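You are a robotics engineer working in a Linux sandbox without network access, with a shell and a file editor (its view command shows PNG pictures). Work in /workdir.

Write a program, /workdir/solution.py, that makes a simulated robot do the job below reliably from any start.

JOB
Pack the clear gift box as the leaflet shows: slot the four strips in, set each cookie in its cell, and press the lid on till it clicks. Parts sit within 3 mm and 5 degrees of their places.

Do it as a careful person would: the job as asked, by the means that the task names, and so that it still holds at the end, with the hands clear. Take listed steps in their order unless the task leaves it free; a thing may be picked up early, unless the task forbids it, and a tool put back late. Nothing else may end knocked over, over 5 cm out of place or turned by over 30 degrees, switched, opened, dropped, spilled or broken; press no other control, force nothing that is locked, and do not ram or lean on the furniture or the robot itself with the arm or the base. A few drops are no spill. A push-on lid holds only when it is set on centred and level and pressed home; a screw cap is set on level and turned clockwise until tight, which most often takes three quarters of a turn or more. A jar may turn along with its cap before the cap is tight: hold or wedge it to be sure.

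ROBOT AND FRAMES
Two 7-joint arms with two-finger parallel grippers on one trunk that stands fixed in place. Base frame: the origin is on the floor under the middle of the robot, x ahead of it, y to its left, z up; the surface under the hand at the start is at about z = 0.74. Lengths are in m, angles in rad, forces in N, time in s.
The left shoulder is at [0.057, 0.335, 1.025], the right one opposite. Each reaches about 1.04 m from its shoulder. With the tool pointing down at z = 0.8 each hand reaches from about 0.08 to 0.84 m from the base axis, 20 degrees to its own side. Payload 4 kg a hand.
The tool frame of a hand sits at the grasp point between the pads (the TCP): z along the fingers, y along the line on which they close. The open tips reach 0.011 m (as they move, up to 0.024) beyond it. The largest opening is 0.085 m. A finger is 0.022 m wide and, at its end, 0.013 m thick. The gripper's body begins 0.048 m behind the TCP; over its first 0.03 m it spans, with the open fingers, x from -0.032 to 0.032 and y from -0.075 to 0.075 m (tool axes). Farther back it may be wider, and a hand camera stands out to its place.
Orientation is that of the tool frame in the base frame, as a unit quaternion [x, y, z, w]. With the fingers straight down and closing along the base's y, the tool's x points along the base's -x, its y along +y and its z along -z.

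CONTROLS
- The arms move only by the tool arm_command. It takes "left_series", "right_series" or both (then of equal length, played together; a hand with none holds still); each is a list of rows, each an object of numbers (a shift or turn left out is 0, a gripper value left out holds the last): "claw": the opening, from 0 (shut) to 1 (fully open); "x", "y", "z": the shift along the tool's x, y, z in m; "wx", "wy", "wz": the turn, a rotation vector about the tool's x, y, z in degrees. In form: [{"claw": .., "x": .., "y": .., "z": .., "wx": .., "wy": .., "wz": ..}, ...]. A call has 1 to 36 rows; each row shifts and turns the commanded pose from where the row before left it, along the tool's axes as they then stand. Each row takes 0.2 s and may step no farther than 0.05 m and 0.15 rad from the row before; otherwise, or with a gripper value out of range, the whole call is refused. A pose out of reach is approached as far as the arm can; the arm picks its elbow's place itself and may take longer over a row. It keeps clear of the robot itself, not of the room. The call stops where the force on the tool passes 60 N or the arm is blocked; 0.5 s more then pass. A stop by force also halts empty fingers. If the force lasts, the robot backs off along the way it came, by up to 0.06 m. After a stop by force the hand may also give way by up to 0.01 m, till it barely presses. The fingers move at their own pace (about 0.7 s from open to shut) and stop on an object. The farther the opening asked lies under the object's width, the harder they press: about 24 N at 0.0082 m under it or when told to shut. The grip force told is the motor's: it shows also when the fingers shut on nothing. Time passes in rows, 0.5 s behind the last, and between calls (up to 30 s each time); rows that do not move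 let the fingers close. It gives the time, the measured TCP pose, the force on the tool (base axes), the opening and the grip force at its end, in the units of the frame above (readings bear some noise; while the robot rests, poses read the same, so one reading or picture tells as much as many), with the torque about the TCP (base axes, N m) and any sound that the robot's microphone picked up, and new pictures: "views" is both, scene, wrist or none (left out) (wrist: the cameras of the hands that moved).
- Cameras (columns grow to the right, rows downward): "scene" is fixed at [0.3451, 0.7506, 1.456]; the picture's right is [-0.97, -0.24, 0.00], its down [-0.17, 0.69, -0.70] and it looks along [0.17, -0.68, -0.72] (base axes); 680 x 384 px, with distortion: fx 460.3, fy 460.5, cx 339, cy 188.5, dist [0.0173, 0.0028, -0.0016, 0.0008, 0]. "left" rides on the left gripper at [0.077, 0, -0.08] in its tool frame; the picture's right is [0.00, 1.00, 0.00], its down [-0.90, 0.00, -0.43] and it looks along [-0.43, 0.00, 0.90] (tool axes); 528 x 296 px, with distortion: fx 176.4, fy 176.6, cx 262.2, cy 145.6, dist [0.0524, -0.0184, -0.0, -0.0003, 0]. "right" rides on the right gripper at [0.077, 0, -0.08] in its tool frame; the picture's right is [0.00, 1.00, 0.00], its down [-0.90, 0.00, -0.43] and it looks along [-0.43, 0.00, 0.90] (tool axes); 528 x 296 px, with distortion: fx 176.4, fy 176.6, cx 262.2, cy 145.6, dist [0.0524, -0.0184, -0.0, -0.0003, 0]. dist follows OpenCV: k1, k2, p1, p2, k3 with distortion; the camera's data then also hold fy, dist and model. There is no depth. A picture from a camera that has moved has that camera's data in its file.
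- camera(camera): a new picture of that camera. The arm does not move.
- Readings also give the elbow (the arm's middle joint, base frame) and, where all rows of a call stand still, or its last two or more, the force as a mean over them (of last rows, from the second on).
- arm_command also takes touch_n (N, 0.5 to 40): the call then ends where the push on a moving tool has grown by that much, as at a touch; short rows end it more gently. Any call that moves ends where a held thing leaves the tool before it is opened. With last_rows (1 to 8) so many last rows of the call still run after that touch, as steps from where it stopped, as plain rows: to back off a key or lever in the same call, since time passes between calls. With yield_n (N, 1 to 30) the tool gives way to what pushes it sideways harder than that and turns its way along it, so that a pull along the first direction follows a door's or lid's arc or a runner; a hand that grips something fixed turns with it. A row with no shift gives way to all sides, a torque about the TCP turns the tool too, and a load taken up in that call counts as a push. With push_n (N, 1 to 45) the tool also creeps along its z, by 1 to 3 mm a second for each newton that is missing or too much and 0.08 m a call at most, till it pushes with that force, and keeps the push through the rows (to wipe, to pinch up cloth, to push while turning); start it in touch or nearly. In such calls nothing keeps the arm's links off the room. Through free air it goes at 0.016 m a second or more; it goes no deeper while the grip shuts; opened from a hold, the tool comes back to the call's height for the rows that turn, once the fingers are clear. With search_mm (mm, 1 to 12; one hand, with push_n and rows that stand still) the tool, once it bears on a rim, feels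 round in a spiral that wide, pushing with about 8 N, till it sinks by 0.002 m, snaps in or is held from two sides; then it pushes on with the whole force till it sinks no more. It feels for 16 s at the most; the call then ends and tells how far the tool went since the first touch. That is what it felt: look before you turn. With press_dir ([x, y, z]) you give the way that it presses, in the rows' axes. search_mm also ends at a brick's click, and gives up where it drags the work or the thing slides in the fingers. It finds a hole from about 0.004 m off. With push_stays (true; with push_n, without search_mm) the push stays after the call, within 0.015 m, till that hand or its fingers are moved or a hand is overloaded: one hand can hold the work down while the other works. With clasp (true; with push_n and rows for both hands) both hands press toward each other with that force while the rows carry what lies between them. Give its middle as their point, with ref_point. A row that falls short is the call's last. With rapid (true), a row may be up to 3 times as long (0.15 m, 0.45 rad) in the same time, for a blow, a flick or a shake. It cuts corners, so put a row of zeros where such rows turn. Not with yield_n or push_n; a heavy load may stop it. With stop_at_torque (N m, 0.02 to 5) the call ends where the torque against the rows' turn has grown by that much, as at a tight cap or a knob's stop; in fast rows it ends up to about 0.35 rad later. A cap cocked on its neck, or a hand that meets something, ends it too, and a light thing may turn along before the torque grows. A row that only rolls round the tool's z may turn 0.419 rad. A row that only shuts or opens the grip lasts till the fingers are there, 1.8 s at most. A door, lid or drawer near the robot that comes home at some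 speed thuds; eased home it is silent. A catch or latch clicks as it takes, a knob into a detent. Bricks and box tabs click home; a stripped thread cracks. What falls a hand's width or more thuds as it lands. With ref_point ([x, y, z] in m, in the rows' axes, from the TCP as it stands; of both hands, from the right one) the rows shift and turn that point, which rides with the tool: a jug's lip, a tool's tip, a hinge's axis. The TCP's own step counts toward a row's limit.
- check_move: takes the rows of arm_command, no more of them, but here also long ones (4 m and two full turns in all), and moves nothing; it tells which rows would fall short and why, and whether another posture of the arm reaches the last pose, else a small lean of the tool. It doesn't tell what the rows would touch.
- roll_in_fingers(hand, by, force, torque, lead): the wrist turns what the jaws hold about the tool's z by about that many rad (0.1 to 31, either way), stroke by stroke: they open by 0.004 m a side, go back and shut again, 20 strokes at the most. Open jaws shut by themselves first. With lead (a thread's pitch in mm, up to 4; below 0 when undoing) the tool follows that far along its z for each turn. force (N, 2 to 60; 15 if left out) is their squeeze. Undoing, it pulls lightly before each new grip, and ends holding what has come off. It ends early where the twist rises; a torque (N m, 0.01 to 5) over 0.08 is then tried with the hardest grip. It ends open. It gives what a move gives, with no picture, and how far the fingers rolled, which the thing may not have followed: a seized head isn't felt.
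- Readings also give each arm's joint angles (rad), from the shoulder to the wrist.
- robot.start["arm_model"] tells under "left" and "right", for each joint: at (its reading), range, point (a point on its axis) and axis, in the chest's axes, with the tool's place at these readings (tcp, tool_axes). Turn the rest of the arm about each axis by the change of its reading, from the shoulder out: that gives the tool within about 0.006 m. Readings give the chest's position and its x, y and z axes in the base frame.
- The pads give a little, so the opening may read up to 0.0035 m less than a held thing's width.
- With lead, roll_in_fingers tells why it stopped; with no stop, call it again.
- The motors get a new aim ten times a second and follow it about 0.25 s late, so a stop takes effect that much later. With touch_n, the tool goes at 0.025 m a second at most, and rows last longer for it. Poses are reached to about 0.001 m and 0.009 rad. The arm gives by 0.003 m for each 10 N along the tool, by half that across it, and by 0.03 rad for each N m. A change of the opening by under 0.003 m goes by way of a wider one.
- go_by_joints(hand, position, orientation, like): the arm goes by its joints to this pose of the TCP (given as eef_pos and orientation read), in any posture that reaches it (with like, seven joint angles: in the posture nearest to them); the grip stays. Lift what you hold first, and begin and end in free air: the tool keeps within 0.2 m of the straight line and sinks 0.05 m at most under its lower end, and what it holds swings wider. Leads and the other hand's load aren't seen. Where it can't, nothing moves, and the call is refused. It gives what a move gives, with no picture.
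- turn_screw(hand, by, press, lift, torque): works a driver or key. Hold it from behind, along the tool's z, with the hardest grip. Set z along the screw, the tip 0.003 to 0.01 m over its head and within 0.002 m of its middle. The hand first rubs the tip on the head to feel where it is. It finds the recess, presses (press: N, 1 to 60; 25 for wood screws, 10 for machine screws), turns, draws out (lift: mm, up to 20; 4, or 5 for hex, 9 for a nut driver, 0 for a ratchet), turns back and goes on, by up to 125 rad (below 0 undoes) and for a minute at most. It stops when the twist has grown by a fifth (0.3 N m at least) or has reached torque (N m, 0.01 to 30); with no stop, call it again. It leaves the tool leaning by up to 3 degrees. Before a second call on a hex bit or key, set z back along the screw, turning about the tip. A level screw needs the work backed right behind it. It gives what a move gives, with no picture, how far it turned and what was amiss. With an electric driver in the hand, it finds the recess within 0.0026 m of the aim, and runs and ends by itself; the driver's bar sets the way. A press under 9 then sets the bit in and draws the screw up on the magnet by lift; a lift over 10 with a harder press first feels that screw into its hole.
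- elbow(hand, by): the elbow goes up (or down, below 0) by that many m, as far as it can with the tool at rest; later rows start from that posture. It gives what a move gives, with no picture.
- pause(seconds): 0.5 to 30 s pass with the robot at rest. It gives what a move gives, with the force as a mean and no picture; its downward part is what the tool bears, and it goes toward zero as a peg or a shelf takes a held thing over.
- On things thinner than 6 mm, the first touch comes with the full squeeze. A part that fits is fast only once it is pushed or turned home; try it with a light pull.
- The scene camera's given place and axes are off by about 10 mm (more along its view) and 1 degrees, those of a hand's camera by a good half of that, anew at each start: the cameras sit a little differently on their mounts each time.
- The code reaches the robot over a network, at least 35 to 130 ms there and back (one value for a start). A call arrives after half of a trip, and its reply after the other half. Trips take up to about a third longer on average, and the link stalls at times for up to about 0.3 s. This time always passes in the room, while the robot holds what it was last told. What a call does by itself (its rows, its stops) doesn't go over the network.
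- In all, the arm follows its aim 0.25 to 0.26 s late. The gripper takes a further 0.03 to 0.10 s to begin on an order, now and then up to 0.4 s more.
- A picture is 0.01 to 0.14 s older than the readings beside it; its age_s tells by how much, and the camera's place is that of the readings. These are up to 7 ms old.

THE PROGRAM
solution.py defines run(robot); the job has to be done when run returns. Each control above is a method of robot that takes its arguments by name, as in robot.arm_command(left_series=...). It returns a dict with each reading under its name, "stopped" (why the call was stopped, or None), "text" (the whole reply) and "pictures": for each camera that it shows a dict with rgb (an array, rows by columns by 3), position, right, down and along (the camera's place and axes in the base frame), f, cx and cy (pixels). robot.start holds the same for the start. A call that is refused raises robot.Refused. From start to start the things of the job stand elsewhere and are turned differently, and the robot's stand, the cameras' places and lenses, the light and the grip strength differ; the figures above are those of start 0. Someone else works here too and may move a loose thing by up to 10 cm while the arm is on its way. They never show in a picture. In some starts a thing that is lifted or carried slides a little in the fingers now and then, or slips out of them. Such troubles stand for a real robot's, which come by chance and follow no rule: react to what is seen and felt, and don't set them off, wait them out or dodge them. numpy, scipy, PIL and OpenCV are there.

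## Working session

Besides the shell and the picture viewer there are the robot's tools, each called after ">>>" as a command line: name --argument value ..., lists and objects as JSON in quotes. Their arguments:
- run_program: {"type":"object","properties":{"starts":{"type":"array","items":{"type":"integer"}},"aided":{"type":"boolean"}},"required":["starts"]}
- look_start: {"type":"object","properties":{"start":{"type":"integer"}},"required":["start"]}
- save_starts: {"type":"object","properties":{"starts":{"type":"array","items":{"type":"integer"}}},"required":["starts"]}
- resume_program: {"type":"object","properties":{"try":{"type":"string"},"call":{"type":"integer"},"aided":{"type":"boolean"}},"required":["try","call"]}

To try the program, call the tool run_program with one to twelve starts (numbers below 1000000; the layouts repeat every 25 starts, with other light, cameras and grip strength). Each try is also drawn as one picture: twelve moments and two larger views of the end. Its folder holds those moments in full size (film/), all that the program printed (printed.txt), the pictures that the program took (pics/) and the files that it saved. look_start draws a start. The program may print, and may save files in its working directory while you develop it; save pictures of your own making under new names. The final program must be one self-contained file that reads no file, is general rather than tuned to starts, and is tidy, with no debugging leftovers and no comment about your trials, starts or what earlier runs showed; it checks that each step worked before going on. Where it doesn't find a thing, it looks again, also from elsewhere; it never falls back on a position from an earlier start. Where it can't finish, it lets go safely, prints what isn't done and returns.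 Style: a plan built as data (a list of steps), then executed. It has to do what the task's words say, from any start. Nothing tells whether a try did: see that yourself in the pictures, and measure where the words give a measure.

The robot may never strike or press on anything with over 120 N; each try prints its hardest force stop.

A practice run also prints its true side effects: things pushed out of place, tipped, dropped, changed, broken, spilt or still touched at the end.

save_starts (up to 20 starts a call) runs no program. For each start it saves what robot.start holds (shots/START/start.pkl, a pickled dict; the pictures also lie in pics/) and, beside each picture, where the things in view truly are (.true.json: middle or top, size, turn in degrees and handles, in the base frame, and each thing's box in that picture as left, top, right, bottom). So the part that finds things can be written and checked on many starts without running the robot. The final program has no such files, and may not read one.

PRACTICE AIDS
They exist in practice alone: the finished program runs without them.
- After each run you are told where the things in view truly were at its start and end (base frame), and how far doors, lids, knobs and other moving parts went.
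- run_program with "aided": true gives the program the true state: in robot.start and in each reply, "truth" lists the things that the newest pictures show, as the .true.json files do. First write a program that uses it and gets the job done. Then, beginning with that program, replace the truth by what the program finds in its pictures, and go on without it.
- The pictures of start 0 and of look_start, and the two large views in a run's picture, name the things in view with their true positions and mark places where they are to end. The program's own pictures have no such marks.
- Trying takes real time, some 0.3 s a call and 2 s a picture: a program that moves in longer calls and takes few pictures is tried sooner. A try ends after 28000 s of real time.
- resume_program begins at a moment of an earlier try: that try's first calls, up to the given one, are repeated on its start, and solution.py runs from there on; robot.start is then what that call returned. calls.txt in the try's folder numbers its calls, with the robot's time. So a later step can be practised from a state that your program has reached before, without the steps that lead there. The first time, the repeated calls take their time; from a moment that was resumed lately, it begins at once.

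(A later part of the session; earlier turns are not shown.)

View /workdir/dev/m1.png

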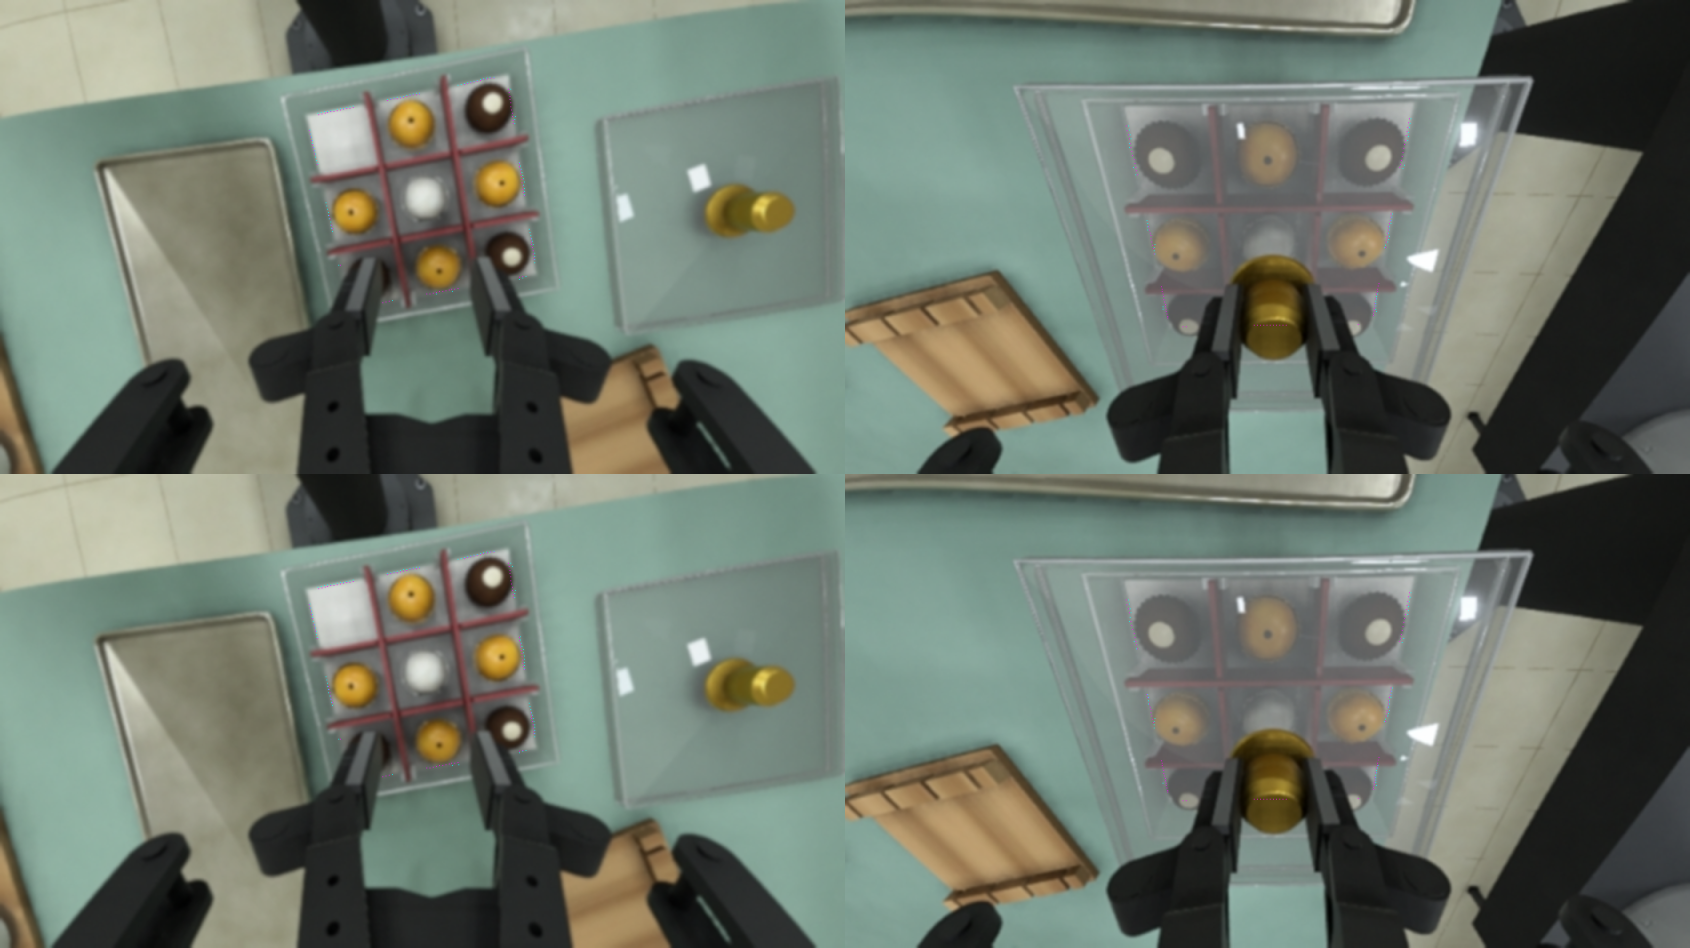

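```bash
cd /workdir/dev; wc -l src/*.py wrap.py exp6.py; cat src/a_core.py
```

```text
  396 src/a_core.py
   75 src/b_box.py
   54 src/c_strips.py
  126 src/d_cookies.py
   48 src/e_lid.py
  305 src/f_packer.py
   47 src/g_plan.py
   37 wrap.py
   39 exp6.py
 1127 total
"""Pack the clear gift box: slot in four strips, set nine cookies, press on the lid.

A pose is [x, y, z, yaw, pitch, roll] in metres and radians.  For a hand, zero angles mean fingers
straight down with the camera behind them (toward -x); positive pitch points the fingers forward.
"""
from dataclasses import dataclass
from itertools import product
from typing import Callable

import cv2
import numpy as np
from scipy.ndimage import map_coordinates
from scipy.optimize import least_squares
from scipy.spatial.transform import Rotation

MM = 0.001
DEG = np.pi / 180
QUARTER = np.pi / 2
TABLE = 0.74

# The robot.
TOOL_AXES = np.diag([-1.0, 1.0, -1.0])
CAMERA_PLACE = np.array([-77, 0, 80]) * MM
CAMERA_TILT = 25.5 * DEG
CAMERA_AXES = np.array([[0, np.cos(CAMERA_TILT), np.sin(CAMERA_TILT)],
                        [1, 0, 0],
                        [0, np.sin(CAMERA_TILT), -np.cos(CAMERA_TILT)]])
SHOULDER = np.array([0.06, 0.335, 1.025])
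ARM_REACH = (0.255, 0.722)
WRIST_TO_TCP = 0.3095
WRIST_TURN = (5 * DEG, 285 * DEG)
POSTURE = [-0.4, 0.55, -0.7, 1.4, 0.35, 1.4, 1.1]
WIDEST = 85 * MM
TRAVEL = TABLE + 95 * MM


class Setback(Exception):
    """A step did not come off and has to be begun afresh."""


# ---------------------------------------------------------------- poses

def pose_of(x=0.0, y=0.0, z=0.0, yaw=0.0, pitch=0.0, roll=0.0):
    return np.array([x, y, z, yaw, pitch, roll], float)


def axes_of(pose):
    return Rotation.from_euler("ZYX", pose[3:6] * [1, -1, 1]).as_matrix()


def nearest_angle(angle, near, period=2 * np.pi):
    return angle + period * np.round((near - angle) / period)


def pose_from(place, axes, near_yaw=0.0):
    yaw, pitch, roll = Rotation.from_matrix(axes).as_euler("ZYX")
    return np.r_[place, nearest_angle(yaw, near_yaw), -pitch, roll]


def carry(pose, points):
    """Points given in a body's frame, in the frame in which its pose is given."""
    return pose[:3] + np.asarray(points) @ axes_of(pose).T


def local(pose, points):
    return (np.asarray(points) - pose[:3]) @ axes_of(pose)


def compose(first, second):
    return pose_from(carry(first, second[:3]), axes_of(first) @ axes_of(second), first[3] + second[3])


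def inverse(pose):
    return pose_from(local(pose, np.zeros(3)), axes_of(pose).T, -pose[3])


def at_height(pose, z):
    return np.r_[pose[:2], z, pose[3:]]


def apart(first, second):
    return float(np.hypot(*(first[:2] - second[:2])))


def block(*spans):
    """The corners of a block from its spans in x, y and z."""
    return np.array(list(product(*spans)), float)


def lathe(*profile):
    """The corners of a round body from its radii and heights in millimetres."""
    turns = np.linspace(0, 2 * np.pi, 36, endpoint=False)
    return np.array([(radius * np.cos(turn), radius * np.sin(turn), z) for radius, z in profile for turn in turns]) * MM


def fingertip(opening):
    """How far the fingertips reach beyond the TCP at an opening."""
    return np.sqrt((57 * MM) ** 2 - (opening / 2 - 6.5 * MM) ** 2) - 32.9 * MM


# ---------------------------------------------------------------- pictures

class View:
    """A picture of a hand's camera, and the geometry that ties it to the room."""

    def __init__(self, picture, tool, opening, mount):
        self.rgb = cv2.GaussianBlur(np.float32(picture["rgb"]), (0, 0), 0.6)
        self.focal = np.array([picture["f"], picture.get("fy", picture["f"])])
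        self.middle = np.array([picture["cx"], picture["cy"]])
        self.distortion = np.array(picture.get("dist", np.zeros(5)))
        self.tool, self.opening = tool, opening
        self.remount(mount)
        self.clear = self.beside_fingers()

    def remount(self, mount):
        """Place the camera; mount is its shift and turn from the nominal seat on the hand."""
        self.mount = mount
        self.eye = carry(self.tool, CAMERA_PLACE + mount[:3])
        self.axes = axes_of(self.tool) @ Rotation.from_rotvec(mount[3:]).as_matrix() @ CAMERA_AXES

    def slopes(self, points):
        seen = (points - self.eye) @ self.axes
        return seen[..., :2] / np.maximum(seen[..., 2:], 1e-3)

    def pixels(self, points):
        x, y = np.moveaxis(np.clip(self.slopes(points), -1.8, 1.8), -1, 0)
        k1, k2, p1, p2, k3 = self.distortion
        r2 = np.minimum(x * x + y * y, 3.3)
        gain = 1 + r2 * (k1 + r2 * (k2 + r2 * k3))
        bent = [x * gain + 2 * p1 * x * y + p2 * (r2 + 2 * x * x),
                y * gain + 2 * p2 * x * y + p1 * (r2 + 2 * y * y)]
        return np.stack(bent, -1) * self.focal + self.middle

    def beside_fingers(self):
        """A mask of the pixels that the hand's own fingers leave free."""
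        mask = np.ones(self.rgb.shape[:2], np.float32)
        inner, tip = self.opening / 2, -fingertip(self.opening)
        parts = [((-12, 12), (0, 14), (0, 40)), ((-14, 14), (1, 19), (36, 62)), ((-13, 13), (10, 33), (45, 62)),
                 ((-18, 18), (1 - 0.4 * inner / MM, 24), (62, 85)), ((-11, 11), (24, 62), (63, 85))]
        for part, side in product(parts, (1, -1)):
            corners = (block(*part) * MM + [0, inner, tip]) * [1, side, 1]
            hull = cv2.convexHull(np.int32(np.round(self.pixels(carry(self.tool, corners)))))
            cv2.fillConvexPoly(mask, hull, 0)
        mask[:2] = mask[-2:] = mask[:, :2] = mask[:, -2:] = 0
        return mask

    def colours(self, pixels):
        """The colours at pixels, and whether each lies in the free part of the picture."""
        where = [pixels[..., 1], pixels[..., 0]]
        rgb = [map_coordinates(self.rgb[..., k], where, order=1, mode="nearest") for k in range(3)]
        return np.stack(rgb, -1), map_coordinates(self.clear, where, order=0) > 0.5

    def chart(self, pose, half, step):
        """The picture laid on the x-y plane of a pose: colours, free mask and the grid's points."""
        ticks = np.arange(-round(half / step), round(half / step) + 1) * step
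        x, y = np.meshgrid(ticks, ticks, indexing="ij")
        points = carry(pose, np.dstack([x, y, 0 * x]))
        pixels = np.float32(self.pixels(points))
        rgb = cv2.remap(self.rgb, pixels, None, cv2.INTER_LINEAR, borderMode=cv2.BORDER_REPLICATE)
        return rgb, cv2.remap(self.clear, pixels, None, cv2.INTER_NEAREST) > 0.5, points


@dataclass
class Shape:
    """A convex thing: its corners, how its edge stands out, and which of its outline is usable."""
    corners: np.ndarray
    contrast: Callable
    usable: Callable = None


def outline(view, shape, pose):
    """Points of the body along its outline in a view, their pixels and outward normals."""
    slopes = view.slopes(carry(pose, shape.corners))
    ring = cv2.convexHull(np.float32(slopes), returnPoints=False).ravel()
    ring = np.r_[ring, ring[0]]
    run = np.r_[0, np.cumsum(np.linalg.norm(np.diff(slopes[ring], axis=0), axis=1))] * view.focal[0]
    stations = np.linspace(0, run[-1], int(np.clip(run[-1] / 2, 24, 400)), endpoint=False) + 0.5
    points, ahead = (np.stack([np.interp(at, run, axis) for axis in shape.corners[ring].T], -1)
                     for at in (stations, stations + 0.1))
    pixels = view.pixels(carry(pose, points))
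    along = view.pixels(carry(pose, ahead)) - pixels
    normals = along[:, ::-1] * [1, -1] / (np.linalg.norm(along, axis=1, keepdims=True) + 1e-12)
    keep = view.colours(pixels)[1]
    if shape.usable:
        keep &= shape.usable(points, local(pose, view.eye))
    return points[keep], pixels[keep], normals[keep]


def find_edges(view, shape, pose, reach):
    """Search up to reach pixels across the expected outline for the thing's edge."""
    points, pixels, normals = outline(view, shape, pose)
    steps = np.arange(-reach - 1, reach + 1.1, 0.25)
    colours, free = view.colours(pixels[:, None] + steps[:, None] * normals[:, None])
    strength = shape.contrast(colours[:, :-8], colours[:, 8:]) * (free[:, :-8] & free[:, 8:])
    steps, best = steps[4:-4], strength.argmax(1)
    peak = strength.max(1, keepdims=True)
    weights = np.maximum(strength - 0.6 * peak, 0) * (abs(steps - steps[best, None]) < 2) + 1e-12
    edges = pixels + (weights @ steps / weights.sum(1))[:, None] * normals
    found = (peak[:, 0] > 1) & (best > 0) & (best < len(steps) - 1)
    return points[found], edges[found], normals[found], len(points)


def fit(views, shape, guess, spread, reaches=(8, 4, 2.5)):
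    """Fit a pose to a thing's edges; gives it and the share of the outline that agrees with it.

    spread says how far the pose may be from the guess, in the thing's own axes (0: not at all).
    With six more numbers in it, the views' camera mount is fitted as well.
    """
    spread = np.array(spread, float)
    loose, mount = spread > 0, views[0].mount

    def pose_at(scaled):
        change = np.zeros(len(spread))
        change[loose] = scaled * spread[loose]
        if len(change) > 6:
            for view in views:
                view.remount(mount + change[6:])
        return compose(guess, change[:6])

    def misses(scaled):
        pose = pose_at(scaled)
        return np.concatenate([((view.pixels(carry(pose, points)) - edges) * normals).sum(1)
                               for view, (points, edges, normals, _) in zip(views, seen)])

    scaled = np.zeros(loose.sum())
    for reach in reaches:
        seen = [find_edges(view, shape, pose_at(scaled), reach) for view in views]
        scaled = least_squares(lambda s: np.r_[misses(s), 0.3 * s], scaled, f_scale=0.5,
                               loss="soft_l1" if reach > 4 else "cauchy").x
    expected = max(sum(item[3] for item in seen), 20)
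    return pose_at(scaled), (abs(misses(scaled)) < 1).sum() / expected


# ---------------------------------------------------------------- hands

def row_between(before, after):
    shift = local(before, after[:3]) @ TOOL_AXES
    turn = Rotation.from_matrix(axes_of(before).T @ axes_of(after)).as_rotvec() @ TOOL_AXES
    return dict(zip(("x", "y", "z", "wx", "wy", "wz"), np.r_[shift, turn / DEG].tolist()))


class Hand:
    """One arm: its readings, its moves and its camera."""

    def __init__(self, robot, name):
        self.robot, self.name = robot, name
        self.side = 1 if name == "left" else -1
        self.shoulder = SHOULDER * [1, self.side, 1]
        self.mount = np.zeros(6)
        self.level = 0.0
        self.biases = []
        self.read(robot.start, 0.0)
        self.aim = self.pose.copy()

    def read(self, reply, near_yaw):
        place = np.array(reply[self.name + "_eef_pos"]) - [0, 0, self.level]
        axes = Rotation.from_quat(reply[self.name + "_orientation"]).as_matrix() @ TOOL_AXES
        self.pose = pose_from(place, axes, near_yaw)
        self.opening = reply[self.name + "_grip_width"]
        self.force = np.array(reply[self.name + "_wrist_force"])
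        self.torque = np.array(reply[self.name + "_wrist_torque"])
        self.stopped = reply["stopped"]
        self.reply = reply

    def bearing(self, place):
        return np.arctan2(*(place[:2] - self.shoulder[:2])[::-1])

    def turn(self, pose):
        """How far the wrist is turned from the end of its range toward the other end."""
        return self.side * (pose[3] - self.bearing(pose))

    def overreach(self, pose):
        """How much too far from the shoulder the wrist is at a pose; below 0, how much too near."""
        distance = np.linalg.norm(carry(pose, [0, 0, WRIST_TO_TCP]) - self.shoulder)
        return distance - np.clip(distance, *ARM_REACH)

    def reaches(self, pose):
        return not self.overreach(pose) and WRIST_TURN[0] <= self.turn(pose) <= WRIST_TURN[1]

    def leaning(self, pose):
        """A pose with the hand leant over as far as the reach demands, up to ten degrees."""
        away = self.bearing(pose) - pose[3]
        for _ in range(50):
            pose = pose + np.sign(self.overreach(pose)) * 0.2 * DEG * pose_of(pitch=np.cos(away), roll=np.sin(away))
        return pose

    def yaws(self, place, yaw, period):
        """The yaws alike to one, by a period, that the wrist can take at a place; nearest first."""
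        alike = nearest_angle(yaw, self.pose[3], period) + period * np.arange(-48, 49)
        turns = self.side * (alike - self.bearing(place))
        alike = alike[(turns >= WRIST_TURN[0]) & (turns <= WRIST_TURN[1])]
        return sorted(alike, key=lambda angle: abs(angle - self.pose[3]))

    def viewpoint(self, spot, height, yaw, pitch=0.0, roll=0.0):
        """The pose with the camera at a height over a spot, or as near to it as the reach allows."""
        pose = pose_of(*spot[:2], TABLE + height, yaw, pitch, roll)
        pose[:3] = carry(pose, -CAMERA_PLACE)
        away = self.bearing(carry(pose, [0, 0, WRIST_TO_TCP]))
        while self.overreach(pose):
            pose[:2] -= np.sign(self.overreach(pose)) * 2 * MM * np.array([np.cos(away), np.sin(away)])
        return pose

    def command(self, rows, near_yaw, **options):
        self.read(self.robot.arm_command(**{self.name + "_series": rows}, **options), near_yaw)

    def move(self, *targets, opening=None, step=0.04, **options):
        """Go through poses in straight lines, easing out at the end; True unless the arm was stopped."""
        poses = [self.aim]
        for target in targets:
            change = target - poses[-1]
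            tilt = np.hypot(*change[4:])
            count = max(np.linalg.norm(change[:3]) / step, np.hypot(change[3], tilt) / 0.13, 1e-9)
            poses += list(np.linspace(poses[-1], target, int(np.ceil(count)) + 1)[1:])
        last = poses[-1] - poses[-2]
        tail = min(3 * MM / (np.linalg.norm(last[:3]) + 1e-9), 0.5)
        poses[-1:] = np.linspace(poses[-1] - tail * last, poses[-1], 7)
        rows = [row_between(before, after) for before, after in zip(poses, poses[1:])]
        if opening is not None:
            rows[0]["claw"] = float(opening / WIDEST)
        for first in range(0, len(rows), 36):
            self.command(rows[first:first + 36], poses[first:first + 37][-1][3], **options)
            if self.stopped:
                break
        self.follow(np.array(poses))
        return not self.stopped

    def follow(self, path):
        """Keep track of the pose that the arm aims at, from which the next rows will count."""
        if self.stopped and "row's line" in self.stopped:
            path = np.linspace(path[:-1], path[1:], 30).reshape(-1, 6)
            self.aim = path[np.linalg.norm(path[:, :3] - self.pose[:3], axis=1).argmin()]
        elif self.stopped or np.linalg.norm((self.pose - path[-1])[:3]) > 8 * MM:
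            self.aim = self.pose.copy()
        else:
            self.aim = path[-1] + (self.pose - path[-1]) * [0.4, 0.4, 0.4, 0.12, 0.12, 0.12]

    def go(self, *targets, **options):
        for way in (targets, targets[-1:]):
            if not self.move(*way, **options):
                raise Setback(f"the {self.name} arm was stopped: {self.stopped}")
            if np.linalg.norm((self.pose - targets[-1])[:3]) < 4 * MM:
                return
            print("DEV short", np.round((self.pose - targets[-1])[:3] * 1000, 1))
        raise Setback(f"the {self.name} arm fell short")

    def travel(self, target, **options):
        """Go to a pose by way of the height at which the fingers clear everything."""
        stops = [at_height(self.aim, TRAVEL)] if self.aim[2] < TRAVEL - 5 * MM else []
        stops += [at_height(target, TRAVEL)] if target[2] < TRAVEL - 5 * MM else []
        self.go(*map(self.leaning, stops), target, **options)

    def rise(self):
        if self.aim[2] < TRAVEL - 5 * MM:
            self.go(self.leaning(at_height(self.aim, TRAVEL)), step=0.02)

    def lower(self, pose, z, touch, step=1.5 * MM):
        """Go down over a pose to a height, stopping at a touch; gives how far above it the hand ends."""
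        if not self.move(at_height(pose, z), step=step, touch_n=touch) and "row's line" not in self.stopped:
            raise Setback(f"the {self.name} arm was stopped: {self.stopped}")
        return self.pose[2] - z

    def holds(self, width):
        return abs(self.opening - width) < min(width / 2, 4 * MM)

    def grip(self, opening):
        self.command([{"claw": float(opening / WIDEST)}], self.pose[3])

    def look(self):
        picture = self.robot.camera(camera=self.name)["pictures"][self.name]
        given = np.array([picture["right"], picture["down"], picture["along"]]).T
        tool = pose_from(self.pose[:3], given @ CAMERA_AXES.T, self.pose[3])
        self.biases.append(picture["position"] - carry(tool, CAMERA_PLACE) - [0, 0, self.level])
        tool[:3] += (self.biases[-1] - np.mean(self.biases, axis=0)) / 2
        return View(picture, tool, self.opening, self.mount)

    def look_down(self, spot, height, **options):
        """A view from straight above a spot, with the least turn of the wrist that gets there."""
        poses = [self.viewpoint(spot, height, yaw, pitch * DEG)
                 for pitch in (-10, -20, -30) for yaw in self.yaws(spot, self.pose[3], 15 * DEG)]
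        poses = [pose for pose in poses if self.reaches(pose)]
        self.travel(min(poses, key=lambda pose: round(apart(carry(pose, CAMERA_PLACE), spot), 3)), **options)
        return self.look()

    def take_posture(self):
        pose = pose_of(0.52, self.side * 0.33, 1.0, self.side * QUARTER, -15 * DEG)
        turned = Rotation.from_matrix(axes_of(pose) @ TOOL_AXES).as_quat()
        self.read(self.robot.go_by_joints(hand=self.name, position=pose[:3].tolist(),
                                          orientation=turned.tolist(), like=POSTURE), pose[3])
        self.aim = self.pose.copy()

    def park(self):
        pose = pose_of(0.36, self.side * 0.49 + 0.03, 1.0, self.side * QUARTER)
        if apart(self.pose, pose) > 0.02:
            self.travel(pose)
```

```bash
cd /workdir/dev; cat src/b_box.py src/c_strips.py src/d_cookies.py src/e_lid.py
```

```text
# ---------------------------------------------------------------- the box

FLOOR = TABLE + 4 * MM
FLOOR_HALF = 77.2 * MM
RIM = TABLE + 36 * MM
GROOVE = 26.6 * MM
CELL = 53.3 * MM


def floor_edge(points, eye):
    """The floor's edge shows between the ribs, and only from inside its wall."""
    size = abs(points[:, :2])
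    along = size.min(1)
    facing = (np.sign(points[:, :2]) * eye[:2])[np.arange(len(points)), size.argmax(1)]
    return (abs(along - GROOVE) > 13 * MM) & (along < 69 * MM) & (facing < 64 * MM)


def white_on_table(inside, outside):
    return (inside - outside)[..., 0] / 14 * (outside[..., 1] > 0.3 * inside[..., 1]) * (inside[..., 2] > 0.7 * inside[..., 0])


BOX = Shape(block((-FLOOR_HALF, FLOOR_HALF), (-FLOOR_HALF, FLOOR_HALF), (0,)), white_on_table, floor_edge)


def spot_box(view, around, half=0.3):
    """The place and yaw at which a square of the floor's size is whiter than all round it."""
    step, best = 2.5 * MM, (0.0, None)
    inner, outer, length = (round(size / step) for size in (FLOOR_HALF - 8 * MM, FLOOR_HALF + 13 * MM, 0.14))
    for yaw in np.arange(-45, 45, 3) * DEG:
        rgb, free, points = view.chart(pose_of(*around[:2], FLOOR, yaw), half, step)
        white = np.log(rgb.min(2) + 20)
        scores = []
        for axis, sign in product((0, 1), (1, -1)):
            rise = np.roll(white, -sign * inner, axis) - np.roll(white, -sign * outer, axis)
            rise = np.clip(rise, -0.3, 0.3) * np.roll(free, -sign * outer, axis)
            scores.append(cv2.blur(rise, (length, 2) if axis == 0 else (2, length)))
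        score = (np.min(scores, 0) + np.mean(scores, 0))[outer:-outer, outer:-outer]
        index = np.unravel_index(score.argmax(), score.shape)
        if score[index] > best[0]:
            best = score[index], pose_of(*points[outer:, outer:][index], yaw)
    return fit_box(view, best[1]) if best[0] > 0.25 else None


def in_box(box, places, margin=10 * MM):
    return abs(local(box, places)[..., :2]).max(-1) < FLOOR_HALF + margin


def fit_box(view, guess):
    pose, agreement = fit([view], BOX, guess, [0.01, 0.01, 0, 0.1, 0, 0])
    print("DEV box", np.round((pose - guess)[:4] * 1000, 1), round(agreement, 2))
    return pose if agreement > 0.6 else None


def calibrate(hand, box):
    """Find how the camera sits on the hand from views of the box's floor; False if they disagree."""
    views = []
    for turn, height, pitch, roll in [(20, 0.21, 5, 0), (60, 0.17, -22, 0), (100, 0.17, 0, 22),
                                      (130, 0.25, 5, 0), (160, 0.17, -10, -22), (200, 0.17, 8, 0),
                                      (240, 0.21, -22, 0)]:
        yaw = hand.bearing(box) + hand.side * turn * DEG
        spot = carry(pose_of(*box[:3], yaw), [-0.015 - 0.001 * max(pitch + 22, 0), 0, 0])
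        hand.travel(hand.viewpoint(spot, height, yaw, pitch * DEG, roll * DEG))
        views.append(hand.look())
    box, agreement = fit(views, BOX, box, [0.02, 0.02, 0.002, 0.1, 0, 0] + [0.01] * 3 + [0.015] * 3,
                         reaches=(18, 9, 4, 2.5))
    print("DEV calib", hand.name, (box * 1000).round(1), (views[0].mount * 1000).round(1), round(agreement, 2))
    if agreement < 0.85:
        return False
    hand.mount = views[0].mount
    hand.level += box[2] - FLOOR
    hand.pose[2] -= box[2] - FLOOR
    hand.aim[2] -= box[2] - FLOOR
    return True


# ---------------------------------------------------------------- strips

STRIP_HALF = 77 * MM
STRIP_WIDTH = 3 * MM
STRIP_HEIGHT = 24 * MM
RACK_TOP = TABLE + 32 * MM
STRIP_TOP = FLOOR + STRIP_HEIGHT
STRIP_HELD = pose_of(z=-9 * MM)
STRIP_OPENING = 20 * MM


def crimson(rgb):
    return rgb[..., 0] - 2 * rgb[..., 1] + rgb[..., 2]


def redness(rgb):
    return crimson(rgb) / (rgb.sum(-1) + 30)


def red_on_other(inside, outside):
    return (crimson(inside) - crimson(outside)) / 9 * (redness(inside) > 0.08)


STRIP = Shape(block((-STRIP_HALF, STRIP_HALF), (-1.5 * MM, 1.5 * MM), (-STRIP_HEIGHT, 0)), red_on_other)


def red_bars(view, around, half=0.2):
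    """Rough poses of the red things of a strip's length that stand in a view."""
    rgb, free, points = view.chart(pose_of(*around[:2], RACK_TOP - STRIP_HEIGHT / 2), half, MM)
    red = cv2.morphologyEx(np.uint8((redness(rgb) > 0.2) & free), cv2.MORPH_CLOSE, np.ones((7, 7)))
    _, labels, stats, _ = cv2.connectedComponentsWithStats(red)
    bars = []
    for label in np.flatnonzero(stats[:, cv2.CC_STAT_AREA] > 300):
        spots = points[labels == label][:, :2]
        axes = np.linalg.eigh(np.cov(spots.T))[1]
        low, high = np.percentile(spots @ axes, [0.5, 99.5], axis=0)
        width, length = high - low
        if label and 0.13 < length < 0.19 and width < 0.04:
            bars.append(pose_of(*axes @ (low + high) / 2, RACK_TOP, np.arctan2(axes[1, 1], axes[0, 1])))
    return bars


def notches_up(view, strip):
    """Whether a strip, seen aslant, has its two notches in its upper edge; None if that is unclear."""
    gaps = []
    for depth in (3 * MM, STRIP_HEIGHT - 3 * MM):
        face = np.sign(local(strip, view.eye)[1]) * (1.5 * MM if depth > STRIP_HEIGHT / 2 else -1.5 * MM)
        along = np.arange(-10, 10.1, 0.5) * MM
        points = [[(side * GROOVE + x, face, -depth) for x in along] for side in (1, -1)]
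        red = redness(view.colours(view.pixels(carry(strip, points)))[0])
        gaps.append((np.median(red, 1) - red[:, abs(along) < 4 * MM].min(1)).mean())
    return gaps[0] > gaps[1] if abs(gaps[0] - gaps[1]) > 0.05 else None


# ---------------------------------------------------------------- cookies

COOKIE_WIDTH = 35 * MM
COOKIE_WAIST = 12.5 * MM
COOKIE_HEIGHT = 26 * MM
COOKIE_FOOT = TABLE + 2 * MM
COOKIE_OPENING = 50 * MM
PINCH_PITCHES = np.arange(0, -41, -4) * DEG


def yellow(rgb):
    return (rgb[..., 0] + rgb[..., 1]) / 2 - rgb[..., 2]


def yellowness(rgb):
    return yellow(rgb) / (rgb.sum(-1) + 30)


def yellow_on_other(inside, outside):
    return (yellow(inside) - yellow(outside)) / 7


def dark_on_light(inside, outside):
    return (outside - inside)[..., 1] / 8 * (inside[..., 1] < 0.75 * outside[..., 1])


def light_on_dark(inside, outside):
    return (inside - outside).mean(-1) / 6


def dome(radius):
    return lathe((radius, 13), (radius - 0.6, 16), (radius / 2 + 4.5, 21), (7.3, 25), (3, 26))


COOKIES = {"white": Shape(dome(15.0), light_on_dark),
           "yellow": Shape(dome(15.8), yellow_on_other),
           "brown": Shape(dome(17.2), dark_on_light)}


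def ring(radius, z, count=24):
    turns = np.linspace(0, 2 * np.pi, count, endpoint=False)
    return np.c_[radius * np.cos(turns), radius * np.sin(turns), np.full(count, z)]


def kind_of(view, pose):
    """Which cookie stands at a pose, by the colour of its dome and the mark on its top."""
    flank, free = view.colours(view.pixels(carry(pose, ring(10 * MM, 22 * MM))))
    top = view.colours(view.pixels(carry(pose, np.vstack([ring(r * MM, COOKIE_HEIGHT) for r in (0.5, 2, 3.5)]))))[0]
    flank, light = np.median(flank, axis=0), np.median(view.rgb[..., 1])
    mark = top[:, 1] / (flank[1] + 1)
    if free.mean() < 0.8:
        return None
    if yellowness(flank) > 0.19 and redness(flank) < 0.05 and mark.min() < 0.95:
        return "yellow"
    if flank[1] < 0.5 * light and mark.max() > 2:
        return "brown"
    if yellowness(flank) < 0.07 and abs(redness(flank)) < 0.04 and flank[1] > 0.8 * light and mark.min() > 0.85:
        return "white"
    return None


def round_things(view, half):
    """Poses near the point under a camera at which something of a cookie's size stands out."""
    step = 2 * MM
    rgb, free, points = view.chart(pose_of(*view.eye[:2], TABLE + 17 * MM), half, step)
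    shade = cv2.GaussianBlur(np.log(rgb + 25), (0, 0), 1)
    steps = []
    for way in ring(1, 0, 16)[:, :2]:
        inner, edge, outer = (np.roll(shade, np.int32(np.round(-way * radius * MM / step)), (0, 1)) for radius in (11, 17, 23))
        steps.append(np.maximum(np.linalg.norm(inner - outer, axis=2), np.linalg.norm(inner - edge, axis=2)))
    score = cv2.GaussianBlur(np.sort(steps, axis=0)[1:7].mean(0), (0, 0), 1.5) * free
    peaks = (score == cv2.dilate(score, np.ones((13, 13)))) & (score > 0.06)
    peaks &= np.linalg.norm((points - view.eye)[..., :2], axis=2) < half - 24 * MM
    return [pose_of(*point[:2], COOKIE_FOOT) for point in points[peaks]]


def fit_cookie(view, kind, guess):
    """The pose of a cookie of a kind near a guess, and how well it agrees with the view."""
    pose, agreement = fit([view], COOKIES[kind], guess, [0.004, 0.004, 0, 0, 0, 0], (5, 3.5, 2.5))
    return pose, agreement * (kind_of(view, pose) == kind)


def spot_cookies(view, kind, half=0.24):
    """The poses of the cookies of a kind in a view."""
    fits = [fit_cookie(view, kind, guess) for guess in round_things(view, half)]
    return [pose for pose, agreement in fits if agreement > 0.6]


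def pinch_point(pitch):
    """Where a cookie's waist lies in the hand: close to the tips, and to their lower corner."""
    return np.array([-9 * MM * np.sin(pitch), 0, 3 * MM - fingertip(COOKIE_WIDTH)])


def pinch_pose(place, yaw, pitch, held=None):
    """The hand's pose that brings a cookie's waist to a place."""
    pose = pose_of(*place[:3], yaw, pitch)
    return np.r_[carry(pose, -(pinch_point(pitch) if held is None else held)), pose[3:]]


def pinch_yaws(hand, place, pitch):
    """The yaws with which a hand at a pitch reaches a cookie on the table, and gets there."""
    def reached(yaw):
        return all(hand.reaches(pinch_pose([*place[:2], TABLE + z], yaw, pitch)) for z in (COOKIE_WAIST, 70 * MM))
    return list(filter(reached, hand.yaws(place, 0.0, 7.5 * DEG)))


def least_pitch(hand, *places):
    """The smallest pitch with which a hand has a choice of yaws at all of some places."""
    return next((pitch for pitch in PINCH_PITCHES if all(len(pinch_yaws(hand, place, pitch)) > 4 for place in places)), -np.inf)


def clutter(view, cookie, yaw):
    """How many edges there are where the open fingers would come down beside a cookie."""
    rgb, free, _ = view.chart(pose_of(*cookie[:2], TABLE + 10 * MM, yaw), 44 * MM, 2 * MM)
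    shade = np.log(rgb + 25)
    edges = np.hypot(*(np.linalg.norm(np.gradient(shade, axis=axis), axis=2) for axis in (0, 1))) * free
    return np.clip(edges[14:31, np.r_[:11, 34:45]] - 0.04, 0, 0.15).mean()


def release_pose(box, seat, yaw, pitch, held):
    """The lowest pose over a cell in which the opening fingers stay clear of strips and walls."""
    pose = pinch_pose(seat, yaw, pitch, held)
    tip = -fingertip(COOKIE_WIDTH)
    fingers = carry(pose, block((-11 * MM, 11 * MM), (-35 * MM, 35 * MM), (tip, tip + 10 * MM)))
    inside = abs(local(box, fingers)[:, :2]).max() < FLOOR_HALF - MM
    return at_height(pose, pose[2] + (STRIP_TOP if inside else RIM) + 2 * MM - fingers[:, 2].min())
# ---------------------------------------------------------------- the lid

LID_HALF = 84.5 * MM
LID_TOP = TABLE + 12 * MM
LID_HOME = RIM + 3 * MM
LID_HELD = pose_of(z=-29 * MM)
KNOB_WIDTH = 27 * MM


def grey_on_table(inside, outside):
    return (crimson(inside) - crimson(outside)) / 5 * (redness(inside) < 0.06) * (yellowness(outside) < 0.08)


def lid_edge(points, eye):
    return abs(points[:, :2]).min(1) < LID_HALF - 6 * MM


LID = Shape(block((-LID_HALF, LID_HALF), (-LID_HALF, LID_HALF), (-1.5 * MM, 0)), grey_on_table, lid_edge)
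KNOB = Shape(lathe((19, 0), (19, 1.5), (13.5, 27.5), (11.5, 29.5)), yellow_on_other)


def turn_lid(view, pose):
    """The lid's pose with the yaw at which its rim stands out best round the knob, and how well."""
    along = np.linspace(-70, 70, 15) * MM
    yaws = np.arange(-45, 45, 1.5) * DEG
    sides = [[carry(pose_of(yaw=yaw + side * QUARTER), np.c_[np.full(15, LID_HALF + across), along, np.zeros(15)])
              for across in (-5 * MM, 5 * MM)] for yaw, side in product(yaws, range(4))]
    colours, free = view.colours(view.pixels(carry(pose, np.array(sides))))
    steps = np.clip(grey_on_table(colours[:, 0], colours[:, 1]), -2, 2) / 2 * free.all(1)
    scores = steps.reshape(len(yaws), -1).mean(1)
    best = (np.roll(scores, 1) + scores + np.roll(scores, -1)).argmax()
    return compose(pose, pose_of(yaw=yaws[best])), scores[best]


def spot_lid(view, around, box, half=0.25):
    """The pose of the lid on the table, found by its golden knob; None if it is not in view."""
    rgb, free, points = view.chart(pose_of(*around[:2], LID_TOP + 12 * MM), half, 2 * MM)
    gold = (yellowness(rgb) > 0.17) & free & ~in_box(box, points)
    count, labels, stats, _ = cv2.connectedComponentsWithStats(cv2.morphologyEx(np.uint8(gold), cv2.MORPH_CLOSE, np.ones((3, 3))))
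    lids = []
    for label in range(1, count):
        if 120 < stats[label, cv2.CC_STAT_AREA] < 700:
            guess = pose_of(*points[labels == label].mean(0)[:2], LID_TOP)
            lids.append(turn_lid(view, fit([view], KNOB, guess, [0.005, 0.005, 0, 0, 0, 0], (5, 2.5))[0]))
    lid, score = max(lids, key=lambda item: item[1], default=(None, 0))
    return lid if score > 0.5 else None
```

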